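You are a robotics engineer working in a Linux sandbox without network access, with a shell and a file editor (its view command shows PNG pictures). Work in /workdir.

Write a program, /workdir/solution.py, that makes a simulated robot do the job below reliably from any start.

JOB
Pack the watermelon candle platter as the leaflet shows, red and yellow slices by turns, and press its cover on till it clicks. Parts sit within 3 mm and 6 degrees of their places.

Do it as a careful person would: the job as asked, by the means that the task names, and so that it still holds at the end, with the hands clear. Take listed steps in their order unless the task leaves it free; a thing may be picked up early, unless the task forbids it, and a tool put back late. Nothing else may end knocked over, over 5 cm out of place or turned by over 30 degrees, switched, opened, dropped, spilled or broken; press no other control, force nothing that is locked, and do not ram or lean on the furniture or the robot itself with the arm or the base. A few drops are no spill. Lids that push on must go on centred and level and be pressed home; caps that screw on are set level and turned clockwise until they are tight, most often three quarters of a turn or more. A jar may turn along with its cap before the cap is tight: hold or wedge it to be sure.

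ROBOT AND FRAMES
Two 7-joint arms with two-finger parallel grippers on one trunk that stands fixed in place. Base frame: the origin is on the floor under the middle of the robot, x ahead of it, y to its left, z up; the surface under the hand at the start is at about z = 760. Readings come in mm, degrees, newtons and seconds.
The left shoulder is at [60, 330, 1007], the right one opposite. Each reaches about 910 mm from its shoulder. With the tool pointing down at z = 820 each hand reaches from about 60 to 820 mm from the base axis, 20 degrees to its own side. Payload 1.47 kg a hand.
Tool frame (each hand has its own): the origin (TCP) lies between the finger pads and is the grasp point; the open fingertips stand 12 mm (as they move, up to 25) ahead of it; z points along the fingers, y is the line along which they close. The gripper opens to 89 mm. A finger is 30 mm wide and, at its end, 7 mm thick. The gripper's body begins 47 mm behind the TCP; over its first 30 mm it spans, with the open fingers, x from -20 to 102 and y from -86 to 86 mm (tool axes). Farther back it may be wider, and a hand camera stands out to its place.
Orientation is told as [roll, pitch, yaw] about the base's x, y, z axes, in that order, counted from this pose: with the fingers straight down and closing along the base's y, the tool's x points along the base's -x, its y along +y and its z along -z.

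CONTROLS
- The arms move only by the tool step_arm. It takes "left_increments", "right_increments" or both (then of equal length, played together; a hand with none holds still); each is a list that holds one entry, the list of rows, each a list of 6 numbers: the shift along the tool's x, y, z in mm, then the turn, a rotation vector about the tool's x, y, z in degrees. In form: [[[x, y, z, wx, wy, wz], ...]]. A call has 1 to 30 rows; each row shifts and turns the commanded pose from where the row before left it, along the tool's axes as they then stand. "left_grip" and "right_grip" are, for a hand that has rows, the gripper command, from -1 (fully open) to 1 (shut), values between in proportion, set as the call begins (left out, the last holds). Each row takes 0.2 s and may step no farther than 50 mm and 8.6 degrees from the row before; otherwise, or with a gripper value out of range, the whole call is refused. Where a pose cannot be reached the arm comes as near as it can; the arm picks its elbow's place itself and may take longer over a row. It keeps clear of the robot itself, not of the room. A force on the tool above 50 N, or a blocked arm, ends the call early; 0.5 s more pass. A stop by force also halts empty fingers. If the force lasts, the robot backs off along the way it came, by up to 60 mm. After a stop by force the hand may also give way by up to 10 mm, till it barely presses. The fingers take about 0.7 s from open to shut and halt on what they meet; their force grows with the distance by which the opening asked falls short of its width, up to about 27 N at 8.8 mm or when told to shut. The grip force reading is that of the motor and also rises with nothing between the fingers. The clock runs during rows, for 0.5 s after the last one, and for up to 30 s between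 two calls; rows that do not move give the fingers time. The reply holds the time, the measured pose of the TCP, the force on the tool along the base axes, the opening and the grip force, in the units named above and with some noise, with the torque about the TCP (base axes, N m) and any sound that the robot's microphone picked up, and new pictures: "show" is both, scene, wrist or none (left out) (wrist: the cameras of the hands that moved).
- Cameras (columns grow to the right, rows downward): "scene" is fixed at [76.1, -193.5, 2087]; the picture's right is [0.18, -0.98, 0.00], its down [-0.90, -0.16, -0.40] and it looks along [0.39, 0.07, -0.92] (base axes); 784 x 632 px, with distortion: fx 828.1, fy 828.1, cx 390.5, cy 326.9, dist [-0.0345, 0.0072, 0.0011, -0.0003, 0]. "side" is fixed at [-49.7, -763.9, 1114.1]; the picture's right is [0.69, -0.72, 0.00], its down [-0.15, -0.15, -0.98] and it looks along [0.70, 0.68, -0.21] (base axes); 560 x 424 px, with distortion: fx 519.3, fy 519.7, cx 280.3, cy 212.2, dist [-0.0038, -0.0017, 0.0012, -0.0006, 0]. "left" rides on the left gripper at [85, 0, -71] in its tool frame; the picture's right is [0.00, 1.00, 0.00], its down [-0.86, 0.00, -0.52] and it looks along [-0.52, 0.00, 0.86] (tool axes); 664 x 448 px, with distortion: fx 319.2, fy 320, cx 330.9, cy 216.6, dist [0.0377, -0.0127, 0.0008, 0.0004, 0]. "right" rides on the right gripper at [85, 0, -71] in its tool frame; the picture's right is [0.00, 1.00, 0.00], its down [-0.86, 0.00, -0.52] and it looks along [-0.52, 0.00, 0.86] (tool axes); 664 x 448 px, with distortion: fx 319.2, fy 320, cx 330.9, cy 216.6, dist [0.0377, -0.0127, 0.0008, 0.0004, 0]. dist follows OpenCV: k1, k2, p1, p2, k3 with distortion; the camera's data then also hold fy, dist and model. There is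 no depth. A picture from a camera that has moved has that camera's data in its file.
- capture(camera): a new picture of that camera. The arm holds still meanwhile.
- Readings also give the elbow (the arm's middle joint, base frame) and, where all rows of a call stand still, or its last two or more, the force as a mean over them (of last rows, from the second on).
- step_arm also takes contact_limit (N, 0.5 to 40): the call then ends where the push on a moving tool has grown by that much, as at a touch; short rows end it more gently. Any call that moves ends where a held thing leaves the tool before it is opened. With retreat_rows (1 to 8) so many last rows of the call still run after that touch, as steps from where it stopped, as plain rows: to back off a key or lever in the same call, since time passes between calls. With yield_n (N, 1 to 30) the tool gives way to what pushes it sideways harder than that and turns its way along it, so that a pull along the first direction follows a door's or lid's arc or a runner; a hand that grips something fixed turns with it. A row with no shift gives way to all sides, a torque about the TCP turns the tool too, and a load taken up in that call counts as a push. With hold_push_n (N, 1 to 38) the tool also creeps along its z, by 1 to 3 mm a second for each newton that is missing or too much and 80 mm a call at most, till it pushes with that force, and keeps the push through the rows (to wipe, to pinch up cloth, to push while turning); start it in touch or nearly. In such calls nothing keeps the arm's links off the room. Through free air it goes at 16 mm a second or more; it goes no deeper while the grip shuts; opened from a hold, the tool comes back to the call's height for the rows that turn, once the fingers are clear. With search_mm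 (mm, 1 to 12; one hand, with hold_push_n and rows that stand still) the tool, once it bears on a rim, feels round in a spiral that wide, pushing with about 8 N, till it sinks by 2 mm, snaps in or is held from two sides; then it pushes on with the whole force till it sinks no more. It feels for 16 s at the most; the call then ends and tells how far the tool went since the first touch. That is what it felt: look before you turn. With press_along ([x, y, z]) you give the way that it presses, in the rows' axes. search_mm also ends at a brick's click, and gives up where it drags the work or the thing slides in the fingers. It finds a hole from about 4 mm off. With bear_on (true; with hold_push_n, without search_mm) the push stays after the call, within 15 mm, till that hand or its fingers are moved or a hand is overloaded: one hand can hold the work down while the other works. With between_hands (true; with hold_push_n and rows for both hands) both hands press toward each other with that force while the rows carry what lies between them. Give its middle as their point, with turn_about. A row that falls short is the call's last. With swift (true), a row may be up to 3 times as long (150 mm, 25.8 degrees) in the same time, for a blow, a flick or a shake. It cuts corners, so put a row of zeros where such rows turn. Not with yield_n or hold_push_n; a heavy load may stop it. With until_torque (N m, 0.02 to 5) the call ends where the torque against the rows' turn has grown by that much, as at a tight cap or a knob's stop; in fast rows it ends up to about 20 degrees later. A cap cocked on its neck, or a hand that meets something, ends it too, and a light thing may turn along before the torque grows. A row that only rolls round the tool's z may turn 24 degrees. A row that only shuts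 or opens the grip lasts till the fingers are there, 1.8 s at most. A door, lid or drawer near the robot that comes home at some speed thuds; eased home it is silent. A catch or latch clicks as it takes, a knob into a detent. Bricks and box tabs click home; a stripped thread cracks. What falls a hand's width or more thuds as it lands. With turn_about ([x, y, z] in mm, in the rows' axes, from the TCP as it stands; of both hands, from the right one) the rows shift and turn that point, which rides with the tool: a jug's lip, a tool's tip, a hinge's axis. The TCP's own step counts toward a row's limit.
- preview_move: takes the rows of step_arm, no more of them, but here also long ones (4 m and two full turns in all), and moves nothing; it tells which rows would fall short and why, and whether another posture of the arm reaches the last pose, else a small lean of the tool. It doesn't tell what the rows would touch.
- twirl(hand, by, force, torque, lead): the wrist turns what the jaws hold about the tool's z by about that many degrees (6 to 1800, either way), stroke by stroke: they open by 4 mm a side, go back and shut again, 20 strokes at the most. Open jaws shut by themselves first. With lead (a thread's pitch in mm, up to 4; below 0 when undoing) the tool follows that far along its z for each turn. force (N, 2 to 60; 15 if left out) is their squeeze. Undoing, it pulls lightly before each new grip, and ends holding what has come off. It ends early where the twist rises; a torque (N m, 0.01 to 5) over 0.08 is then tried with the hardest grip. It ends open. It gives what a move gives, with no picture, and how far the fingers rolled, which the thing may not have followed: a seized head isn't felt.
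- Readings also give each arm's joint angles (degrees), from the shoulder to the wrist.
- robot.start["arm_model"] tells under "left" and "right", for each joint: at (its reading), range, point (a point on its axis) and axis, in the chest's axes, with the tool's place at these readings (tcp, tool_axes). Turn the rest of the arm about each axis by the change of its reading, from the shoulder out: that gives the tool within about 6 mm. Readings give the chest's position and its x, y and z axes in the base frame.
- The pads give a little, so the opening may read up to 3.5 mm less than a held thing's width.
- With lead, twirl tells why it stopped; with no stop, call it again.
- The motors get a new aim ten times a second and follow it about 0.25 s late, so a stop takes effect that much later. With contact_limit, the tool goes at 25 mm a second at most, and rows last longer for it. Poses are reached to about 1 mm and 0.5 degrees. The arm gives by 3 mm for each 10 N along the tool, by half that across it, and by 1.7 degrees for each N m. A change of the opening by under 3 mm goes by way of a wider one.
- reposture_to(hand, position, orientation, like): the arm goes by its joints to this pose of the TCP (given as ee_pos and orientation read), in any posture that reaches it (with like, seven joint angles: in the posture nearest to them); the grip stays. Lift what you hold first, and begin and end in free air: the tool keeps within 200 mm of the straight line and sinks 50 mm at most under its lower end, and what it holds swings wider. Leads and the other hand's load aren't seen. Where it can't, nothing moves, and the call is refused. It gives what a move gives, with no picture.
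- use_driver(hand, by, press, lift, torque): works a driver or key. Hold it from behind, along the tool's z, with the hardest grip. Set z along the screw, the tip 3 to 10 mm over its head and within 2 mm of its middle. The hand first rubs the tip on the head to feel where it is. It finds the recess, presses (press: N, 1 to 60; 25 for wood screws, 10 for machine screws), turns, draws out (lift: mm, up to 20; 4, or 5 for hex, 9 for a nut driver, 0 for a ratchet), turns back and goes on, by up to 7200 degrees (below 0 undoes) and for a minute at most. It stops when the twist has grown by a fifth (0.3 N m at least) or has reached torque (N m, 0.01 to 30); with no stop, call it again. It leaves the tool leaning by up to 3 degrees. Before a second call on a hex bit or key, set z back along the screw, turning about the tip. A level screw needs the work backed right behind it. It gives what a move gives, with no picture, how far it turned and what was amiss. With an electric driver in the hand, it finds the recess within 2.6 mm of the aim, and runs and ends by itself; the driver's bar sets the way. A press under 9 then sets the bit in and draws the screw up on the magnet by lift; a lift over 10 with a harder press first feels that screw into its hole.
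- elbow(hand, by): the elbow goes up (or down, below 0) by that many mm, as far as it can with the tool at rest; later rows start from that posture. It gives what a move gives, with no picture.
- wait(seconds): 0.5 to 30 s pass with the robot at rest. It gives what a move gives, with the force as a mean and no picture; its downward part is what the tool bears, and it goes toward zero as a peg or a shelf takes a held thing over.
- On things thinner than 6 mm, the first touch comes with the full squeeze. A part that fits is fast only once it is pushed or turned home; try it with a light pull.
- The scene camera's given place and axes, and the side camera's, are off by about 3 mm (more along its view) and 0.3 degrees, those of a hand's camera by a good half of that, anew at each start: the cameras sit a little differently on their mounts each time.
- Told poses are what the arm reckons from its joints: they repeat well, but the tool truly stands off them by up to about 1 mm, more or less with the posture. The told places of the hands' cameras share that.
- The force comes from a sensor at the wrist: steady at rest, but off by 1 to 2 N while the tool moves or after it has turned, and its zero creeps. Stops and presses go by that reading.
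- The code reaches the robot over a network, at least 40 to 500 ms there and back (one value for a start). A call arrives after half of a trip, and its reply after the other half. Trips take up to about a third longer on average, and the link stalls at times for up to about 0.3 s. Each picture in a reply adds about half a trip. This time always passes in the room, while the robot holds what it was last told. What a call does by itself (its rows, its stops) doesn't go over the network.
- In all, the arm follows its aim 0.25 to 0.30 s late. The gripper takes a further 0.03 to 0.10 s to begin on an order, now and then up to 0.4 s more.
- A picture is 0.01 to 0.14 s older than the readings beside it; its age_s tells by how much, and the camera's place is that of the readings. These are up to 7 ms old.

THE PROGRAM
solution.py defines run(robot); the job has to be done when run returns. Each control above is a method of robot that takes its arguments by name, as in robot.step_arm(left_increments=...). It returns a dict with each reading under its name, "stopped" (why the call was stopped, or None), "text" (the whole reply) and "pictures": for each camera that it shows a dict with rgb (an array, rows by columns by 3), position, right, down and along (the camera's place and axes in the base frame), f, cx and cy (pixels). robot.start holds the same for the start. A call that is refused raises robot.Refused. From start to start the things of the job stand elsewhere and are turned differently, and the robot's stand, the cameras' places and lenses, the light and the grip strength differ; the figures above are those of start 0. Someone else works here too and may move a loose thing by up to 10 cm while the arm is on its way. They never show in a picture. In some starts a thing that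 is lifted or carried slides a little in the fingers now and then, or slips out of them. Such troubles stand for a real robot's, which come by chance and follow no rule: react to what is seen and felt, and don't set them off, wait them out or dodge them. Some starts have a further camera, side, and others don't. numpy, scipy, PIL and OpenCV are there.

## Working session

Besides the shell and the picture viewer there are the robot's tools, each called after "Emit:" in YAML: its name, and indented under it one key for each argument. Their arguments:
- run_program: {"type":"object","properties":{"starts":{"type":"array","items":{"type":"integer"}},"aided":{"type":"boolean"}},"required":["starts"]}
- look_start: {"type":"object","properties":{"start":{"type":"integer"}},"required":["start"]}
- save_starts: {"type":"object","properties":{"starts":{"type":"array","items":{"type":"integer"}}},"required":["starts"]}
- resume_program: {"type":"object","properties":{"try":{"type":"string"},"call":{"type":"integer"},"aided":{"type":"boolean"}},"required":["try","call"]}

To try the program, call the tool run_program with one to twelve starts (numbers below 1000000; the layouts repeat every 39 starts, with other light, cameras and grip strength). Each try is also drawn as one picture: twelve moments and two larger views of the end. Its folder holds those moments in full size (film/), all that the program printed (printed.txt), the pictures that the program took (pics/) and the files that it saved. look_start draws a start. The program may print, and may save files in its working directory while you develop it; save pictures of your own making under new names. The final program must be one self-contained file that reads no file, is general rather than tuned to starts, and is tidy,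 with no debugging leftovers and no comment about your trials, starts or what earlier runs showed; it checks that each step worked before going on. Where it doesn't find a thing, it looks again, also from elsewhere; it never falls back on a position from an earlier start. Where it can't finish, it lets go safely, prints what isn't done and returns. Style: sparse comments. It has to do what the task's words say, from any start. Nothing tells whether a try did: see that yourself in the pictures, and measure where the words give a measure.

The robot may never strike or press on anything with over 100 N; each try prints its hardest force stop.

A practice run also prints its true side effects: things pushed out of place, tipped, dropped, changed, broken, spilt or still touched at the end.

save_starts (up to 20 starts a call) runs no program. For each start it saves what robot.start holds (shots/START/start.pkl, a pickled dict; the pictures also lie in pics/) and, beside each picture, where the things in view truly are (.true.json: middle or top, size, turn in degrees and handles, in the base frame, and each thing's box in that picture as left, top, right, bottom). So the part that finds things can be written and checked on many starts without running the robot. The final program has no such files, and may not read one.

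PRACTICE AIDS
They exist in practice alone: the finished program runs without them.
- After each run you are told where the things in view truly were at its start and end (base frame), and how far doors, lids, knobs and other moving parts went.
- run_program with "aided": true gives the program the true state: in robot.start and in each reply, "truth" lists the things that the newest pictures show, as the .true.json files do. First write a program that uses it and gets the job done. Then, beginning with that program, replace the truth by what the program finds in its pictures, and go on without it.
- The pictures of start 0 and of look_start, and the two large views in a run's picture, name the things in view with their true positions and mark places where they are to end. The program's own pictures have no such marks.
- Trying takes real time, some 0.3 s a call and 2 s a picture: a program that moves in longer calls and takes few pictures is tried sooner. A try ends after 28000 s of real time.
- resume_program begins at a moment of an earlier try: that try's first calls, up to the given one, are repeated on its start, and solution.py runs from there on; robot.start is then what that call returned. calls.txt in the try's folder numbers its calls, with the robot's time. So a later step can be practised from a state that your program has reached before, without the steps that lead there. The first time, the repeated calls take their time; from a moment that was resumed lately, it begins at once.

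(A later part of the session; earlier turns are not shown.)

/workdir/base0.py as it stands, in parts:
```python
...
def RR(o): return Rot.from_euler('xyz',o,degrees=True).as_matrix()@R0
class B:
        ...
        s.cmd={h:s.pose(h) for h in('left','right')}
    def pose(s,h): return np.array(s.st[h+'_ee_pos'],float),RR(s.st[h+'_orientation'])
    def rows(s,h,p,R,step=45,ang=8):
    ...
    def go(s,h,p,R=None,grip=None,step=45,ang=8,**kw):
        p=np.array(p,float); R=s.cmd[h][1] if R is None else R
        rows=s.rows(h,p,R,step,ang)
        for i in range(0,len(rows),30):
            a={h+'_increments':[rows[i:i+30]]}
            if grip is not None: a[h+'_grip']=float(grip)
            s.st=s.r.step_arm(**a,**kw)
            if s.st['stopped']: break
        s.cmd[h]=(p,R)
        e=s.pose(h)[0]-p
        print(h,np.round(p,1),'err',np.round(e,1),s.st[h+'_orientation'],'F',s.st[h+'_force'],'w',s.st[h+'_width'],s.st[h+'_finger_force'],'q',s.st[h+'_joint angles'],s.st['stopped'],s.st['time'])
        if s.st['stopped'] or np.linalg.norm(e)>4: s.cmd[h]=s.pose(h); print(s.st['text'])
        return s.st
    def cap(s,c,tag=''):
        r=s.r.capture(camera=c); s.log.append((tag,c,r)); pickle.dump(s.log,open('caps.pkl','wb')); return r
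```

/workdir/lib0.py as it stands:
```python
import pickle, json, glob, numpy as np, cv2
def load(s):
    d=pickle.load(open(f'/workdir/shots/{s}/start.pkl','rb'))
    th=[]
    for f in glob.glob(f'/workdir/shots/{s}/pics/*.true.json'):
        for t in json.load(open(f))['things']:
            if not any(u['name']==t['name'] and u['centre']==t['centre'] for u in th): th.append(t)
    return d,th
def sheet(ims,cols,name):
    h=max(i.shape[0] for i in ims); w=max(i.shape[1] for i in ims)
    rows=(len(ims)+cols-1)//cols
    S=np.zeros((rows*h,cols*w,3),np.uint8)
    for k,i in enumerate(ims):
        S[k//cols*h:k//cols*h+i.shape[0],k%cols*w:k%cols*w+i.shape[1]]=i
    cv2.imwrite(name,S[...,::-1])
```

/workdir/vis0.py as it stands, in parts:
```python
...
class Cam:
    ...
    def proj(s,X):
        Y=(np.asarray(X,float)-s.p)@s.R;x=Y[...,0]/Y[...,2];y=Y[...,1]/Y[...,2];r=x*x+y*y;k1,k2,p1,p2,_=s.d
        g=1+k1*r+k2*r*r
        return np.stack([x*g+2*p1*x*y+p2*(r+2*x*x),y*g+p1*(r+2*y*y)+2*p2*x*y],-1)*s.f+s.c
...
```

```bash
cd /workdir; grep -E "^(TOUCH|PREVIEW)" $(ls -d runs/* | tail -1)/printed.txt
```

```text
PREVIEW {'stopped': None, 'text': 'every row is in reach', 'every row is in reach': '', 'truth': [{'name': 'round gift platter', 'centre': [442.0, -8.0, 772.0], 'size': [170.0, 170.0, 24.0], 'yaw': -179.0, 'tilt': 0, 'foot_top_z': [760.0, 784.0]}, {'name': 'round white candle', 'centre': [365.0, -196.0, 796.0], 'size': [36.0, 36.0, 54.0], 'yaw': -128.0, 'tilt': 0, 'foot_top_z': [769.0, 823.0]}, {'name': 'red slice candle', 'centre': [324.0, 314.0, 785.0], 'size': [44.0, 64.0, 32.0], 'yaw': 180.0, 'tilt': 0, 'foot_top_z': [769.0, 801.0]}, {'name': 'yellow slice candle', 'centre': [324.0, 215.0, 785.0], 'size': [44.0, 64.0, 32.0], 'yaw': 130.0, 'tilt': 16, 'foot_top_z':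 [758.0, 811.0]}, {'name': 'red slice candle', 'centre': [569.0, 190.0, 785.0], 'size': [44.0, 64.0, 32.0], 'yaw': 25.0, 'tilt': 0, 'foot_top_z': [769.0, 801.0]}, {'name': 'yellow slice candle', 'centre': [422.0, 321.0, 785.0], 'size': [44.0, 64.0, 32.0], 'yaw': -130.0, 'tilt': 0, 'foot_top_z': [769.0, 801.0]}, {'name': 'red slice candle', 'centre': [450.0, 231.0, 785.0], 'size': [44.0, 64.0, 32.0], 'yaw': 72.0, 'tilt': 0, 'foot_top_z': [769.0, 801.0]}, {'name': 'yellow slice candle', 'centre': [541.0, 292.0, 785.0], 'size': [44.0, 64.0, 32.0], 'yaw': 92.0, 'tilt': 0, 'foot_top_z': [769.0, 801.0]}, {'name': 'clear platter cover', 'centre': [513.0, -262.0, 813.0], 'size': [159.0, 159.0, 89.0], 'yaw': -89.0, 'tilt': 0, 'foot_top_z': [769.0, 858.0]}, {'name': 'slice candle board', 'centre': [454.0, 261.0, 764.0], 'size': [200.0, 260.0, 9.0], 'yaw': -85.0, 'tilt': 0, 'foot_top_z': [760.0, 769.0]}, {'name': 'craft stick', 'centre': [620.0, 435.0, 761.0], 'size': [113.0, 10.0, 2.0], 'yaw': -92.0, 'tilt': 0, 'foot_top_z': [760.0, 762.0]}, {'name': 'craft stick', 'centre': [633.0, 424.0, 761.0], 'size': [113.0, 10.0, 2.0], 'yaw': -92.0, 'tilt': 0, 'foot_top_z': [760.0, 762.0]}, {'name': 'craft stick', 'centre': [647.0, 441.0, 761.0], 'size': [113.0, 10.0, 2.0], 'yaw': -90.0, 'tilt': 0, 'foot_top_z': [760.0, 762.0]}, {'name': 'craft stick', 'centre': [662.0, 419.0, 761.0], 'size': [113.0, 10.0, 2.0], 'yaw': -88.0, 'tilt': 0, 'foot_top_z': [760.0, 762.0]}, {'name': 'craft stick', 'centre': [687.0, 447.0, 761.0], 'size': [113.0, 10.0, 2.0], 'yaw': -81.0, 'tilt': 0, 'foot_top_z': [760.0, 762.0]}, {'name': 'kitchen scale', 'centre': [400.0, 780.0, 769.0], 'size': [170.0, 220.0, 18.0], 'yaw': -90.0, 'tilt': 0, 'foot_top_z': [760.0, 778.0]}], 'pictures': {}}
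PREVIEW {'stopped': None, 'text': 'every row is in reach', 'every row is in reach': '', 'truth': [{'name': 'round gift platter', 'centre': [442.0, -8.0, 772.0], 'size': [170.0, 170.0, 24.0], 'yaw': -179.0, 'tilt': 0, 'foot_top_z': [760.0, 784.0]}, {'name': 'round white candle', 'centre': [365.0, -196.0, 796.0], 'size': [36.0, 36.0, 54.0], 'yaw': -128.0, 'tilt': 0, 'foot_top_z': [769.0, 823.0]}, {'name': 'red slice candle', 'centre': [324.0, 314.0, 785.0], 'size': [44.0, 64.0, 32.0], 'yaw': 180.0, 'tilt': 0, 'foot_top_z': [769.0, 801.0]}, {'name': 'yellow slice candle', 'centre': [324.0, 215.0, 785.0], 'size': [44.0, 64.0, 32.0], 'yaw': 130.0, 'tilt': 16, 'foot_top_z': [758.0, 811.0]}, {'name': 'red slice candle', 'centre': [569.0, 190.0, 785.0], 'size': [44.0, 64.0, 32.0], 'yaw': 25.0, 'tilt': 0, 'foot_top_z': [769.0, 801.0]}, {'name': 'yellow slice candle', 'centre': [422.0, 321.0, 785.0], 'size': [44.0, 64.0, 32.0], 'yaw': -130.0, 'tilt': 0, 'foot_top_z': [769.0, 801.0]}, {'name': 'red slice candle', 'centre': [450.0, 231.0, 785.0], 'size': [44.0, 64.0, 32.0], 'yaw': 72.0, 'tilt': 0, 'foot_top_z': [769.0, 801.0]}, {'name': 'yellow slice candle', 'centre': [541.0, 292.0, 785.0], 'size': [44.0, 64.0, 32.0], 'yaw': 92.0, 'tilt': 0, 'foot_top_z': [769.0, 801.0]}, {'name': 'clear platter cover', 'centre': [513.0, -262.0, 813.0], 'size': [159.0, 159.0, 89.0], 'yaw': -89.0, 'tilt': 0, 'foot_top_z': [769.0, 858.0]}, {'name': 'slice candle board', 'centre': [454.0, 261.0, 764.0], 'size': [200.0, 260.0, 9.0], 'yaw': -85.0, 'tilt': 0, 'foot_top_z': [760.0, 769.0]}, {'name': 'craft stick', 'centre': [620.0, 435.0, 761.0], 'size': [113.0, 10.0, 2.0], 'yaw': -92.0, 'tilt': 0, 'foot_top_z': [760.0, 762.0]}, {'name': 'craft stick', 'centre': [633.0, 424.0, 761.0], 'size': [113.0, 10.0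, 2.0], 'yaw': -92.0, 'tilt': 0, 'foot_top_z': [760.0, 762.0]}, {'name': 'craft stick', 'centre': [647.0, 441.0, 761.0], 'size': [113.0, 10.0, 2.0], 'yaw': -90.0, 'tilt': 0, 'foot_top_z': [760.0, 762.0]}, {'name': 'craft stick', 'centre': [662.0, 419.0, 761.0], 'size': [113.0, 10.0, 2.0], 'yaw': -88.0, 'tilt': 0, 'foot_top_z': [760.0, 762.0]}, {'name': 'craft stick', 'centre': [687.0, 447.0, 761.0], 'size': [113.0, 10.0, 2.0], 'yaw': -81.0, 'tilt': 0, 'foot_top_z': [760.0, 762.0]}, {'name': 'kitchen scale', 'centre': [400.0, 780.0, 769.0], 'size': [170.0, 220.0, 18.0], 'yaw': -90.0, 'tilt': 0, 'foot_top_z': [760.0, 778.0]}], 'pictures': {}}
TOUCH 89 0 88.9 [400.0, 450.1, 772.3] [0.0, 0.2, 90.1] -3.0
TOUCH 70 0 69.8 [400.4, 449.7, 778.8] [0.1, -0.2, 90.1] 0.4
TOUCH 56 0 56.2 [399.8, 450.3, 782.1] [0.1, -0.2, 89.6] 0.2
TOUCH 44 0 44.1 [399.8, 449.7, 783.8] [-0.3, 0.1, 90.2] 0.8
TOUCH 36 0 35.9 [400.5, 450.3, 784.7] [0.2, 0.2, 90.2] 0.1
TOUCH 26 0 26.1 [399.2, 449.7, 785.3] [-0.3, -0.1, 89.7] 0.6
TOUCH 2 0 2.0 [399.6, 450.2, 784.9] [0.2, 0.1, 90.2] 0.5
TOUCH 44 10 43.3 [400.8, 450.0, 786.0] [-0.1, 9.9, 89.9] 0.5
TOUCH 44 20 43.3 [399.5, 450.0, 787.2] [0.0, 20.0, 90.0] 0.0
TOUCH 44 30 43.3 [400.5, 449.5, 788.2] [0.1, 30.0, 90.0] 0.5
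TOUCH 44 45 43.3 [399.4, 450.7, 787.4] [-0.1, 45.1, 90.0] 0.3
TOUCH 44 -15 43.3 [400.3, 449.9, 786.7] [-0.1, -14.9, 90.0] 0.8
```

```bash
cd /workdir; sed -i "s/s.cmd\[h\]=s.pose(h); print(s.st\['text'\])/s.cmd[h]=s.pose(h)\n        x=[l for l in s.st['text'].split('\\\\n') if not l.startswith(('left_','right_','chest','time','left joints','right joints'))]\n        if x: print('   ',x)/; s/,s.st\['stopped'\],s.st\['time'\])/,s.st['time'])/" base0.py
cat base0.py > solution.py; cat >> solution.py <<'E'
import sys
def truth(b):
    return b.cap('scene')['truth']
def run(robot):
    sys.stdout=open('log.txt','w',buffering=1)
    b=B(robot);h='left'
    b.go('right',[300,-450,1050],RR([0,0,-150]))
    b.go(h,[400,300,1000],RR([0,0,90]));b.go(h,[400,300,1000],RR([0,0,160]))
    P=np.array([442,-8.5]);cur=160
    def turn(p,yaw,t):
        nonlocal cur
        p0=b.cmd[h][0];p=np.array(p)
        if abs(yaw-cur)>170: b.go(h,(p0+p)/2,RR([0,t,(yaw+cur)/2]))
        b.go(h,p,RR([0,t,yaw]));cur=yaw
    def fine(p):
        for i in range(2):
            b.go(h,b.cmd[h][0]+np.array(p)-b.pose(h)[0])
    for k,near,t,d in ((0,(450,231),0,16),(2,(569,190),30,16),(4,(324,314),0,16),(1,(541,292),0,15),(3,(440,315),30,11)):
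        T=min([x for x in truth(b) if 'slice candle' in x['name'] and 'board' not in x['name']],key=lambda x:np.hypot(*(np.array(x['centre'][:2])-near)))
        print('PICK',T)
        c=np.array(T['centre']);tip=23.8*np.cos(np.radians(t))+15*np.sin(np.radians(t))
        a=1+60*k
        fl=min((90,-90),key=lambda f:max(abs((T['yaw']+f+10)%360-180),abs((a+f+40)%360-180)))
        y0=(T['yaw']+fl+10)%360-10;y1=(a+fl+40)%360-40
        turn([*c[:2],880],y0,t);b.go(h,[*c[:2],840],grip=1-2*60/89)
        b.go(h,[*c[:2],c[2]+16-d+tip],step=5,contact_limit=6);fine([*c[:2],c[2]+16-d+tip])
        b.go(h,b.cmd[h][0],grip=1-2*34/89);b.cap(h,'grip')
        b.go(h,[*c[:2],865],step=20);b.cap(h,'lift')
        q=P+46.7*np.array([np.cos(np.radians(a)),np.sin(np.radians(a))])
        turn([*q,865],y1,t);z=804-d+tip
        b.go(h,[*q,z+38]);fine([*q,z+38]);b.cap(h,'hover')
        b.go(h,b.cmd[h][0]-[0,0,41],step=3,contact_limit=4);print('END z',b.pose(h)[0][2]-z);b.cap(h,'down')
        b.go(h,b.cmd[h][0],grip=1-2*53/89);b.go(h,[*q,880],step=20)
        print([x for x in b.cap(h,'after')['truth'] if np.hypot(*(np.array(x['centre'][:2])-P))<80])
    b.go(h,[300,450,1050])
    h='right';cur=-150
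    W=[x for x in truth(b) if 'white' in x['name']][0]['centre']
    turn([*W[:2],900],-150,0);b.go(h,[*W[:2],823-17+24.6],grip=1-2*56/89,step=5,contact_limit=6);b.go(h,b.cmd[h][0],grip=1-2*26/89)
    b.go(h,[*W[:2],885]);b.cap(h,'lift');b.go(h,[*P,885]);b.go(h,[*P,870]);fine([*P,870]);b.cap(h,'hover')
    b.go(h,b.cmd[h][0]-[0,0,41],step=3,contact_limit=4);b.go(h,b.cmd[h][0],grip=1-2*50/89);b.go(h,[*P,920]);b.cap(h,'after')
    C=[x for x in truth(b) if 'clear' in x['name']][0]['centre']
    b.go(h,[*C[:2],920]);b.go(h,[*C[:2],839+25.2],step=5,contact_limit=6);b.go(h,b.cmd[h][0],grip=1);b.st=robot.wait(seconds=1)
    b.go(h,[*C[:2],940],step=20);b.cap(h,'lift');b.go(h,[*P,940],step=30);b.go(h,[*P,905]);fine([*P,905]);b.cap(h,'hover')
    b.go(h,b.cmd[h][0]-[0,0,41],step=2,contact_limit=4);b.cap(h,'down');b.cap('side')
    for i in range(14):
        b.go(h,b.cmd[h][0]-[0,0,1.5])
        if b.st[h+'_force'][2]>38: break
    print(b.cap('side')['truth'])
    b.go(h,b.pose(h)[0]);b.go(h,b.cmd[h][0],grip=0);b.go(h,[*P,950]);b.cap(h,'after')
E
```

```text
(no output)
```

Emit:
run_program:
  starts: [21]
  aided: true

```text
start 21: the program ran to its end; ended at 191 s after 153 calls; force stops 0; side effects: none; picture: runs/006_start21/film.png
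truly, at the start (base frame, mm): round gift platter middle [442.0, -8.0, 772.0], turned -179.0 degrees; round white candle middle [365.0, -196.0, 796.0], turned -128.0 degrees; red slice candle middle [324.0, 314.0, 785.0], turned 180.0 degrees; yellow slice candle middle [324.0, 215.0, 785.0], turned 130.0 degrees; red slice candle middle [569.0, 190.0, 785.0], turned 25.0 degrees; yellow slice candle middle [422.0, 321.0, 785.0], turned -130.0 degrees; red slice candle middle [450.0, 231.0, 785.0], turned 72.0 degrees; yellow slice candle middle [541.0, 292.0, 785.0], turned 92.0 degrees; clear platter cover middle [513.0, -262.0, 813.0], turned -89.0 degrees; slice candle board middle [454.0, 261.0, 764.0], turned -85.0 degrees; craft stick middle [620.0, 435.0, 761.0], turned -92.0 degrees; craft stick middle [633.0, 424.0, 761.0], turned -92.0 degrees; craft stick middle [662.0, 419.0, 761.0], turned -88.0 degrees; craft stick middle [647.0, 441.0, 761.0], turned -90.0 degrees; platter cover board middle [473.0, -262.0, 764.0], turned -89.0 degrees; craft stick middle [687.0, 447.0, 761.0], turned -81.0 degrees
truly, at the end (base frame, mm): round gift platter middle [444.0, -8.0, 772.0], turned -178.0 degrees; round white candle middle [443.0, -8.0, 801.0], turned -128.0 degrees; red slice candle middle [421.0, -49.0, 790.0], turned -119.0 degrees; yellow slice candle middle [324.0, 215.0, 785.0], turned 130.0 degrees; red slice candle middle [419.0, 31.0, 790.0], turned 121.0 degrees; yellow slice candle middle [397.0, -8.0, 790.0], turned -179.0 degrees; red slice candle middle [490.0, -7.0, 790.0], turned 1.0 degrees; yellow slice candle middle [466.0, 32.0, 790.0], turned 61.0 degrees; clear platter cover middle [444.0, -8.0, 819.0], turned -89.0 degrees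; platter cover board middle [473.0, -262.0, 764.0], turned -89.0 degrees; slice candle board middle [454.0, 261.0, 764.0], turned -85.0 degrees; platter leaflet middle [749.0, -198.0, 893.0], turned -89.0 degrees; craft stick middle [620.0, 435.0, 761.0], turned -92.0 degrees; craft stick middle [633.0, 424.0, 761.0], turned -92.0 degrees; kitchen scale middle [400.0, 780.0, 769.0], turned -90.0 degrees
```

```bash
cd /workdir; R=$(ls -d runs/* | tail -1); sed 's/ q \[.*\]//; s/.size.: \[[^]]*\], //g; s/.foot_top_z.: //g; s/.name.: //g; s/stopped in row.*got/STOP/' $R/log.txt > v/l.txt; grep -vE "^(left|right)" v/l.txt | cut -c1-700; tail -32 v/l.txt | cut -c1-200
```

```text
PICK {'red slice candle', 'centre': [450.0, 231.0, 785.0], 'yaw': 72.0, 'tilt': 0, [769.0, 801.0]}
    ["STOP"]
END z 2.1000000000000227
[{'round gift platter', 'centre': [442.0, -8.0, 772.0], 'yaw': -179.0, 'tilt': 0, [760.0, 784.0]}, {'red slice candle', 'centre': [489.0, -7.0, 790.0], 'yaw': 1.0, 'tilt': 0, [774.0, 806.0]}]
PICK {'red slice candle', 'centre': [569.0, 190.0, 785.0], 'yaw': 25.0, 'tilt': 0, [769.0, 801.0]}
    ["STOP"]
END z 1.488595389930424
[{'round gift platter', 'centre': [442.0, -8.0, 772.0], 'yaw': -179.0, 'tilt': 0, [760.0, 784.0]}, {'red slice candle', 'centre': [418.0, 31.0, 790.0], 'yaw': 121.0, 'tilt': 0, [774.0, 806.0]}, {'red slice candle', 'centre': [489.0, -7.0, 790.0], 'yaw': 1.0, 'tilt': 0, [774.0, 806.0]}]
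PICK {'red slice candle', 'centre': [324.0, 314.0, 785.0], 'yaw': 180.0, 'tilt': 0, [769.0, 801.0]}
    ["STOP"]
END z 1.8000000000000682
[{'round gift platter', 'centre': [442.0, -8.0, 772.0], 'yaw': -179.0, 'tilt': 0, [760.0, 784.0]}, {'red slice candle', 'centre': [420.0, -49.0, 790.0], 'yaw': -119.0, 'tilt': 0, [774.0, 806.0]}, {'red slice candle', 'centre': [418.0, 31.0, 790.0], 'yaw': 121.0, 'tilt': 0, [774.0, 806.0]}, {'red slice candle', 'centre': [489.0, -7.0, 790.0], 'yaw': 1.0, 'tilt': 0, [774.0, 806.0]}]
PICK {'yellow slice candle', 'centre': [541.0, 292.0, 785.0], 'yaw': 92.0, 'tilt': 0, [769.0, 801.0]}
    ["STOP"]
END z 2.2000000000000455
[{'round gift platter', 'centre': [442.0, -8.0, 772.0], 'yaw': -179.0, 'tilt': 0, [760.0, 784.0]}, {'red slice candle', 'centre': [420.0, -49.0, 790.0], 'yaw': -119.0, 'tilt': 0, [774.0, 806.0]}, {'red slice candle', 'centre': [418.0, 31.0, 790.0], 'yaw': 121.0, 'tilt': 0, [774.0, 806.0]}, {'red slice candle', 'centre': [489.0, -7.0, 790.0], 'yaw': 1.0, 'tilt': 0, [774.0, 806.0]}, {'yellow slice candle', 'centre': [465.0, 32.0, 790.0], 'yaw': 61.0, 'tilt': 0, [774.0, 806.0]}]
PICK {'yellow slice candle', 'centre': [422.0, 321.0, 785.0], 'yaw': -130.0, 'tilt': 0, [769.0, 801.0]}
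    ["STOP"]
END z 2.7885953899303786
[{'round gift platter', 'centre': [442.0, -8.0, 772.0], 'yaw': -179.0, 'tilt': 0, [760.0, 784.0]}, {'red slice candle', 'centre': [420.0, -49.0, 790.0], 'yaw': -119.0, 'tilt': 0, [774.0, 806.0]}, {'red slice candle', 'centre': [418.0, 31.0, 790.0], 'yaw': 121.0, 'tilt': 0, [774.0, 806.0]}, {'yellow slice candle', 'centre': [396.0, -8.0, 790.0], 'yaw': -179.0, 'tilt': 0, [774.0, 806.0]}, {'red slice candle', 'centre': [489.0, -7.0, 790.0], 'yaw': 1.0, 'tilt': 0, [774.0, 806.0]}, {'yellow slice candle', 'centre': [465.0, 32.0, 790.0], 'yaw': 61.0, 'tilt': 0, [774.0, 806.0]}]
    ["STOP"]
    ['heard: snap', "STOP"]
[{'round gift platter', 'centre': [443.0, -8.0, 772.0], 'yaw': -178.0, 'tilt': 0, [760.0, 784.0]}, {'round white candle', 'centre': [443.0, -8.0, 801.0], 'yaw': -128.0, 'tilt': 0, [774.0, 828.0]}, {'red slice candle', 'centre': [421.0, -49.0, 790.0], 'yaw': -119.0, 'tilt': 0, [774.0, 806.0]}, {'yellow slice candle', 'centre': [324.0, 215.0, 785.0], 'yaw': 130.0, 'tilt': 16, [758.0, 811.0]}, {'red slice candle', 'centre': [419.0, 31.0, 790.0], 'yaw': 121.0, 'tilt': 0, [774.0, 806.0]}, {'yellow slice candle', 'centre': [397.0, -8.0, 790.0], 'yaw': -179.0, 'tilt': 0, [774.0, 806.0]}, {'red slice candle', 'centre': [490.0, -7.0, 790.0], 'yaw': 1.0, 'tilt': 0, [774.0, 806.0]}, {'yellow slice cand
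right [441.9  -9.2 829.7] err [0.1 1.  5.1] [0.2, -0.1, -149.8] F [0.0, 0.0, 0.9] w 35.9 23.9 149.5
    ["STOP"]
right [442.   -8.2 834.8] err [-0.1  0.   0. ] [0.2, -0.1, -149.8] F [0.2, 0.1, -0.1] w 49.5 0.0 150.6
right [442.   -8.5 920. ] err [-0.2 -0.8  0.1] [0.2, 0.0, -149.9] F [0.1, 0.0, -0.3] w 49.5 0.0 151.8
right [ 513. -262.  920.] err [-0.9 -0.2 -0.4] [0.1, -0.1, -149.7] F [-0.3, 0.1, -0.2] w 49.5 0.1 154.3
right [ 513.  -262.   864.2] err [ 0.  -0.5  0.6] [0.2, -0.1, -149.8] F [0.1, -0.1, 0.2] w 49.5 0.0 157.4
right [ 513.  -262.   864.2] err [-0.3 -0.3  0.5] [0.2, -0.1, -149.8] F [-1.8, 0.0, 3.2] w 27.7 28.0 158.9
right [ 513. -262.  940.] err [-0.7 -1.   0. ] [0.2, -0.1, -149.8] F [0.1, 0.0, -1.4] w 27.7 28.1 162.1
right [442.   -8.5 940. ] err [ 0.5 -0.3 -0.2] [0.3, -0.2, -149.8] F [0.1, -0.2, -1.4] w 27.7 27.9 164.9
right [442.   -8.5 905. ] err [ 0.2 -0.5 -0.2] [0.2, -0.1, -149.8] F [0.5, 0.0, -1.2] w 27.7 27.5 166.0
right [441.8  -8.  905.2] err [ 0.6 -1.  -0.3] [0.2, -0.1, -149.8] F [0.1, 0.0, -1.2] w 27.7 28.6 166.9
right [441.4  -7.5 905.3] err [ 0.8 -0.5  0.3] [0.2, -0.1, -149.8] F [0.1, -0.3, -1.2] w 27.7 28.2 167.8
right [441.4  -7.5 864.3] err [-0.1 -0.8  5.5] [0.3, -0.2, -149.8] F [-2.1, 0.3, -3.4] w 27.7 28.3 172.9
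    ['heard: snap', "STOP"]
right [441.3  -8.3 868.3] err [ 0.4 -0.2  1.5] [0.3, -0.1, -149.8] F [-1.5, -0.6, -1.4] w 27.7 27.8 174.3
right [441.3  -8.3 866.8] err [ 0.4 -0.2  3. ] [0.3, -0.1, -149.8] F [-2.4, -1.8, 3.2] w 27.7 27.8 175.2
right [441.3  -8.3 865.3] err [ 0.4 -0.2  4.5] [0.3, -0.1, -149.8] F [-3.1, -2.4, 5.2] w 27.7 27.7 176.2
right [441.7  -8.5 868.3] err [0.  0.  1.5] [0.3, -0.1, -149.8] F [-4.5, -3.7, 8.8] w 27.7 27.2 177.1
right [441.7  -8.5 866.8] err [0.  0.1 3. ] [0.3, 0.0, -149.8] F [-5.6, -4.3, 10.8] w 27.7 27.6 177.9
right [441.7  -8.5 865.3] err [0.  0.1 4.5] [0.3, 0.0, -149.8] F [-7.3, -5.8, 15.1] w 27.7 28.0 178.8
right [441.7  -8.4 868.3] err [0.1 0.  1.5] [0.3, 0.0, -149.8] F [-7.8, -6.3, 16.6] w 27.7 28.3 179.8
right [441.7  -8.4 866.8] err [0.1 0.  3. ] [0.3, 0.1, -149.8] F [-9.4, -7.9, 20.6] w 27.7 28.1 180.6
right [441.7  -8.4 865.3] err [0.1 0.1 4.5] [0.3, 0.1, -149.9] F [-10.1, -8.5, 22.6] w 27.7 27.6 181.6
right [441.8  -8.3 868.3] err [0.  0.  1.5] [0.3, 0.1, -149.9] F [-11.9, -9.8, 26.1] w 27.7 28.5 182.5
right [441.8  -8.3 866.8] err [0.  0.1 3. ] [0.4, 0.2, -149.9] F [-12.8, -10.1, 27.6] w 27.7 28.1 183.4
right [441.8  -8.3 865.3] err [0.1 0.1 4.4] [0.5, 0.2, -149.9] F [-14.2, -11.3, 31.7] w 27.7 28.2 184.3
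right [441.9  -8.2 868.2] err [0.4 0.6 0.9] [0.5, 0.3, -149.9] F [-13.8, -11.8, 31.7] w 27.7 27.7 185.2
right [441.9  -8.2 866.7] err [0.7 0.8 1.9] [0.3, 0.3, -149.8] F [-14.6, -10.9, 33.7] w 27.7 28.1 186.1
[{'round gift platter', 'centre': [443.0, -8.0, 772.0], 'yaw': -178.0, 'tilt': 0, [760.0, 784.0]}, {'round white candle', 'centre': [443.0, -8.0, 801.0], 'yaw': -128.0, 'tilt': 0, [774.0, 828.0]}, {'r
right [442.6  -7.4 868.6] err [ 0.1 -0.1 -0.1] [0.4, 0.2, -149.9] F [-13.7, -11.4, 31.6] w 27.7 28.2 187.3
right [442.6  -7.4 868.6] err [ 0.1 -0.2 -0.1] [0.4, 0.1, -149.9] F [-0.1, 0.2, -0.1] w 44.5 0.0 189.7
right [442.   -8.5 950. ] err [  0.6  -0.3 -17.6] [0.4, 0.2, -149.8] F [0.2, -0.1, -0.3] w 44.5 0.1 190.8
```

```bash
cd /workdir; python3 -c "
from lib0 import *
L=pickle.load(open('runs/006_start21/caps.pkl','rb'))
print([(i,t,c[0]) for i,(t,c,r) in enumerate(L)])
ims=[r['pictures'][c]['rgb'] for t,c,r in L]
sheet([ims[i] for i in (3,9,21,22,27,32,33,36,40)],3,'v/a.png')
"; head -32 v/l.txt | cut -c1-130
```

```text
[(0, '', 's'), (1, 'grip', 'l'), (2, 'lift', 'l'), (3, 'hover', 'l'), (4, 'down', 'l'), (5, 'after', 'l'), (6, '', 's'), (7, 'grip', 'l'), (8, 'lift', 'l'), (9, 'hover', 'l'), (10, 'down', 'l'), (11, 'after', 'l'), (12, '', 's'), (13, 'grip', 'l'), (14, 'lift', 'l'), (15, 'hover', 'l'), (16, 'down', 'l'), (17, 'after', 'l'), (18, '', 's'), (19, 'grip', 'l'), (20, 'lift', 'l'), (21, 'hover', 'l'), (22, 'down', 'l'), (23, 'after', 'l'), (24, '', 's'), (25, 'grip', 'l'), (26, 'lift', 'l'), (27, 'hover', 'l'), (28, 'down', 'l'), (29, 'after', 'l'), (30, '', 's'), (31, 'lift', 'r'), (32, 'hover', 'r'), (33, 'after', 'r'), (34, '', 's'), (35, 'lift', 'r'), (36, 'hover', 'r'), (37, 'down', 'r'), (38, '', 's'), (39, '', 's'), (40, 'after', 'r')]
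right [ 300. -450. 1050.] err [ 0.  -0.2  0.6] [0.1, 0.1, -150.0] F [-0.7, 1.0, -2.0] w 88.9 0.1 4.6
left [ 400.  300. 1000.] err [-0.1  0.8  0.1] [-0.1, 0.0, 90.4] F [-2.3, 0.7, 2.9] w 88.9 0.0 7.7
left [ 400.  300. 1000.] err [ 0.1  0.2 -0.8] [0.0, 0.0, 159.9] F [-3.4, 1.0, 3.8] w 88.9 0.1 10.2
PICK {'red slice candle', 'centre': [450.0, 231.0, 785.0], 'yaw': 72.0, 'tilt': 0, [769.0, 801.0]}
left [450. 231. 880.] err [-0.2  0.8 -0.1] [-0.2, 0.0, 162.1] F [-3.3, 0.5, 4.2] w 88.9 0.1 12.0
left [450. 231. 840.] err [-0.3  1.  -0.6] [-0.2, 0.1, 162.0] F [-3.9, 0.7, 4.1] w 60.1 0.0 13.4
left [450.  231.  808.8] err [ 0.4  0.2 -0.3] [-0.2, 0.1, 162.0] F [0.1, -0.3, 0.1] w 60.1 0.0 15.5
left [449.6 230.8 809.1] err [-0.5  0.2 -0.6] [-0.2, 0.1, 162.0] F [0.3, -0.4, 0.2] w 60.1 0.1 16.4
left [450.5 230.8 809.4] err [-0.1  0.2 -0.8] [-0.2, 0.1, 162.0] F [0.4, -0.3, 0.0] w 60.1 0.0 17.4
left [450.5 230.8 809.4] err [ 0.   0.1 -0.7] [-0.2, 0.2, 162.0] F [0.4, -0.3, 0.3] w 44.1 25.3 18.7
left [450. 231. 865.] err [-0.1  0.1 -1.2] [-0.2, 0.1, 162.0] F [0.1, -0.3, -1.1] w 44.1 25.6 20.3
left [488.7  -7.7 865. ] err [ 0.1  0.2 -0.7] [0.1, -0.1, 91.2] F [1.5, -0.6, -1.7] w 44.1 25.2 23.1
left [488.7  -7.7 849.8] err [ 0.  -0.2 -0.1] [0.1, 0.1, 91.2] F [1.3, 0.0, -1.2] w 44.1 25.2 24.0
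left [488.7  -7.5 849.9] err [-0.3 -0.  -0.6] [0.1, 0.0, 91.3] F [1.6, -0.3, -1.8] w 44.1 25.4 24.9
left [489.   -7.7 850.4] err [-0.6  0.2 -1.1] [0.1, 0.0, 91.3] F [1.4, -0.3, -1.8] w 44.1 25.1 25.8
left [489.   -7.7 809.4] err [0.1 0.5 4.5] [0.1, 0.0, 91.3] F [-0.8, 0.4, 0.7] w 44.1 25.4 29.7
    ["STOP"]
END z 2.1000000000000227
left [489.1  -7.2 813.9] err [0. 0. 0.] [0.1, 0.0, 91.3] F [-0.3, 0.1, 0.0] w 52.6 0.1 31.1
left [488.7  -7.7 880. ] err [-0.1  0.1 -0.1] [0.1, 0.0, 91.3] F [-0.3, 0.0, -0.4] w 52.6 0.1 32.6
[{'round gift platter', 'centre': [442.0, -8.0, 772.0], 'yaw': -179.0, 'tilt': 0, [760.0, 784.0]}, {'red slice candle', 'centre': 
PICK {'red slice candle', 'centre': [569.0, 190.0, 785.0], 'yaw': 25.0, 'tilt': 0, [769.0, 801.0]}
left [569. 190. 880.] err [ 0.5 -1.   0.4] [-0.1, 30.3, 114.6] F [-0.3, -0.7, 0.7] w 52.6 0.0 34.9
left [569. 190. 840.] err [ 1.3 -0.6  0.2] [-0.1, 30.2, 114.7] F [-0.1, -0.2, 0.7] w 60.1 0.0 36.3
left [569.  190.  813.1] err [ 1.2 -0.4 -0.5] [-0.1, 30.2, 114.7] F [0.0, -0.1, 0.4] w 60.1 0.0 38.2
left [567.8 190.4 813.6] err [ 1.4 -1.   0.3] [-0.1, 30.2, 114.7] F [0.2, -0.3, 0.2] w 60.1 0.1 39.1
left [567.6 191.  812.8] err [ 1.  -0.7 -0.1] [-0.1, 30.2, 114.7] F [0.3, -0.4, 0.1] w 60.1 0.0 40.0
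left [567.6 191.  812.8] err [ 0.8 -0.7 -0. ] [0.0, 30.2, 114.8] F [-0.1, -0.5, 0.4] w 44.1 24.8 41.3
left [569. 190. 865.] err [ 0.9 -0.4 -0.3] [0.0, 30.1, 114.8] F [0.4, -0.1, -0.4] w 44.1 24.5 42.9
left [417.9  31.5 865. ] err [ 0.6  0.1 -0.1] [0.4, 30.2, -149.2] F [-0.1, 1.5, 0.7] w 44.1 25.5 46.7
left [417.9  31.5 854.1] err [ 0.1  0.3 -0.4] [0.3, 30.2, -149.3] F [0.4, 1.6, 0.5] w 44.1 25.2 47.6
left [417.9  31.3 854.5] err [ 0.2  0.2 -0.4] [0.4, 30.2, -149.2] F [0.4, 1.6, 0.6] w 44.1 24.5 48.5
```

View /workdir/v/a.png

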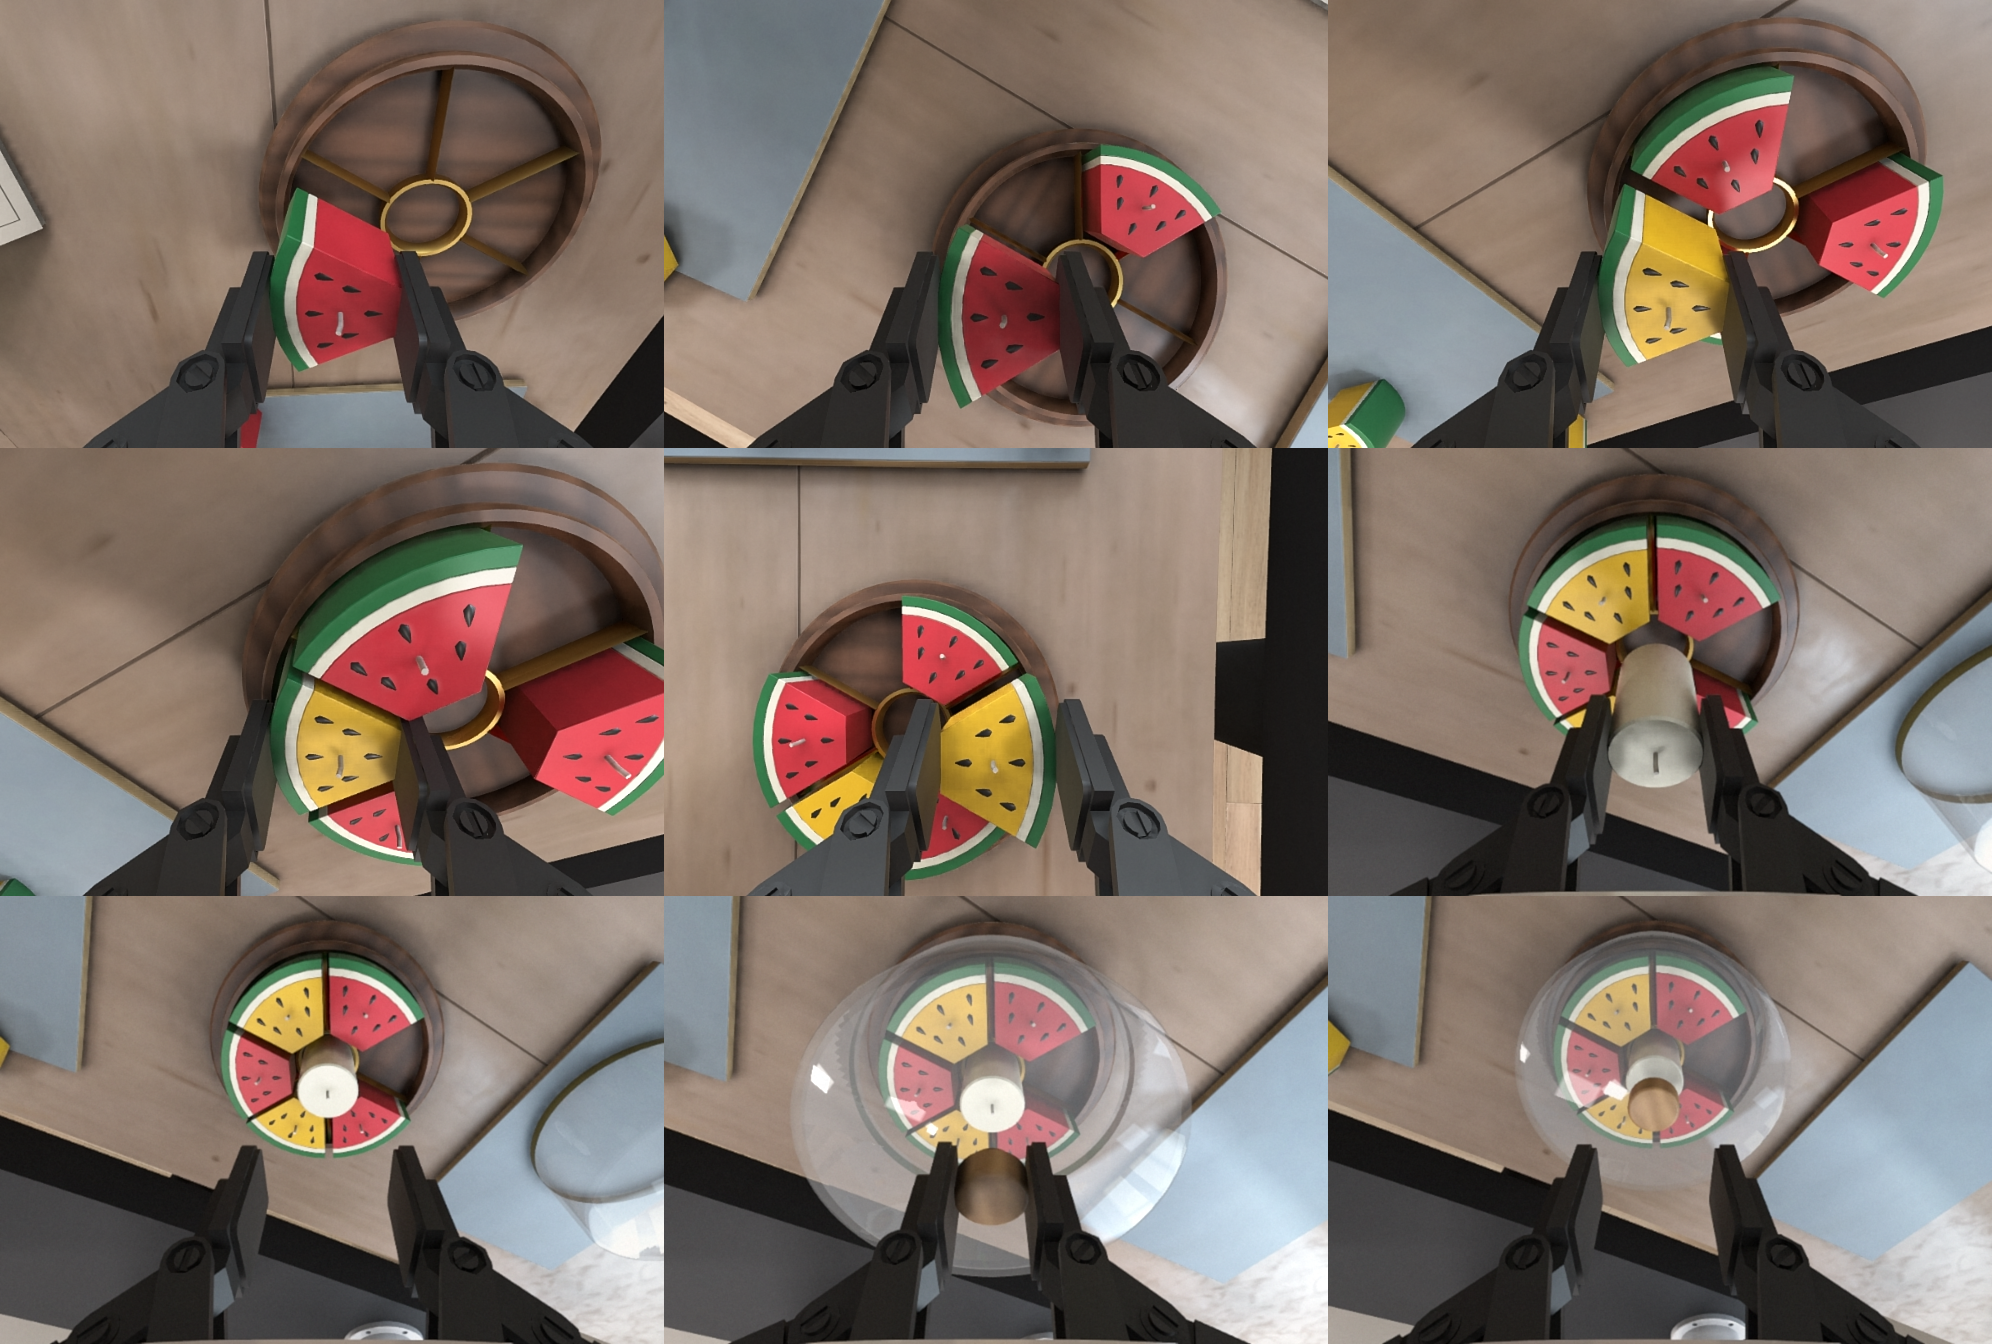

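```bash
cd /workdir; cat > r1.py <<'E'
from vis0 import *
from base0 import RR
import itertools
S={'l':np.array([60,330,1007.]),'r':np.array([60,-330,1007.])}
def reach(h,p,R):
    z=R[:,2];F=p-247*z;d=S[h]-F;u=d-z*(d@z);u/=np.linalg.norm(u);W=F+76*u
    return np.linalg.norm(W-S[h]),np.degrees(np.arctan2(-u@R[:,1],-u@R[:,0]))
for h,p,o in (('r',[625.7,-122.8,916.6],[0,23.8,0]),('r',[652.6,-302.8,960.9],[0,21.6,0]),('l',[628.2,133.6,863.4],[0,26.8,0])):print(reach(h,np.array(p),RR(o)))
def ok(h,p,R,m):
    d,s=reach(h,p,R);return d<m and abs(s)<165
for name,TH,m in (('flat',(0,),636),('tilt',(0,28,38),636),('tilt+lean',(0,28,38),652)):
  tot=0;bad=[];nt=0
  for s in range(39):
    _,th=load(s);P=[t for t in th if 'gift' in t['name']][0]
    sl=[t for t in th if t['name']=='red slice candle']+[t for t in th if t['name']=='yellow slice candle']
    G=[(h,f,t) for h in 'lr' for f in (90,-90) for t in TH]
    A=np.array([[ok(h,np.r_[x['centre'][:2],860],RR([0,t,x['yaw']+f]),m) for h,f,t in G] for x in sl])
    B=np.array([[ok(h,np.r_[np.array(P['centre'][:2])+46.5*np.array([np.cos(np.radians(a)),np.sin(np.radians(a))]),855],RR([0,t,a+f]),m) for h,f,t in G] for a in P['yaw']+60*np.arange(6)])
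    c=np.array([1 if t else 0 for h,f,t in G]);C=np.where(A[:,None]&B[None],c,100).min(2)
    best=min(sum(C[i,k] for i,k in enumerate(a+b)) for o in (0,1) for a in itertools.permutations((o,o+2,o+4)) for b in itertools.permutations((1-o,3-o,5-o)))
    tot+=best//100;nt+=best%100
    if not A.any(1).all() or not B.any(1).all():bad.append((s,int((~A.any(1)).sum()),int((~B.any(1)).sum())))
  print(name,'staged',tot,'tilted',nt,'unreachable',bad)
ims=[load(s)[0]['pictures'][h]['rgb'] for s in range(40) for h in ('left','right')]
z=lambda im:cv2.resize((255*(im[255:448,70:270]/255)**.6).astype(np.uint8),None,fx=4,fy=4,interpolation=cv2.INTER_CUBIC)
a=z(ims[1]);b=z(np.median(ims,0))
for im in (a,b):
  for x in range(80,270,20):cv2.line(im,((x-70)*4+2,0),((x-70)*4+2,999),(0,255,255));cv2.putText(im,str(x),((x-70)*4+4,12),0,.4,(0,0,255))
  for x in range(260,448,20):cv2.line(im,(0,(x-255)*4+2),(999,(x-255)*4+2),(0,255,255));cv2.putText(im,str(x),(0,(x-255)*4),0,.4,(0,0,255))
sheet([a,b],2,'v/a.png')
for s in (0,1,2):
  d=load(s)[0]
  for h in ('left','right'):
    c=Cam(d['pictures'][h]);R=RR(d[h+'_orientation']);print(R.T@(c.p0-d[h+'_ee_pos']),(R.T@c.R0).T.round(4).tolist())
for X in ([15,-44.45,12.3],[-15,-44.45,12.3],[15,-51.45,12.3],[-15,-44.45,-25],[15,-44.45,-25]):print(X,c.proj(R@X+d[h+'_ee_pos']))
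E
python3 r1.py
```

```text
(np.float64(647.9995206289742), np.float64(159.49632323521448))
(np.float64(648.8364744376364), np.float64(177.25814122494324))
(np.float64(648.1935455150171), np.float64(-161.04708210505467))
flat staged 25 tilted 0 unreachable [(0, 1, 0), (3, 0, 1), (4, 1, 2), (6, 2, 1), (17, 0, 1), (29, 0, 1), (30, 1, 3), (37, 1, 0), (38, 0, 1)]
tilt staged 0 tilted 26 unreachable []
tilt+lean staged 0 tilted 12 unreachable []
[ 85.6    0.25 -70.7 ] [[0.0007, 1.0, 0.0006], [-0.8557, 0.0009, -0.5174], [-0.5174, -0.0001, 0.8557]]
[ 85.7  -0.4 -71.5] [[-0.0002, 1.0, 0.0003], [-0.8558, -0.0, -0.5173], [-0.5173, -0.0003, 0.8558]]
[ 84.9    0.15 -70.6 ] [[-0.0004, 1.0, -0.0005], [-0.8559, -0.0006, -0.5172], [-0.5172, 0.0002, 0.8559]]
[ 84.7   0.1 -71.6] [[0.0001, 1.0, -0.0014], [-0.8555, -0.0007, -0.5178], [-0.5178, 0.0012, 0.8555]]
[ 84.9   0.5 -70.8] [[-0.0002, 1.0, 0.0009], [-0.8557, 0.0002, -0.5174], [-0.5174, -0.0009, 0.8557]]
[ 84.6   0.8 -71.5] [[-0.0004, 1.0, -0.0002], [-0.8554, -0.0005, -0.518], [-0.518, -0.0001, 0.8554]]
[15, -44.45, 12.3] [195.99 264.94]
[-15, -44.45, 12.3] [212.81 326.15]
[15, -51.45, 12.3] [174.83 265.06]
[-15, -44.45, -25] [169.77 435.3 ]
[15, -44.45, -25] [137.22 369.08]
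```

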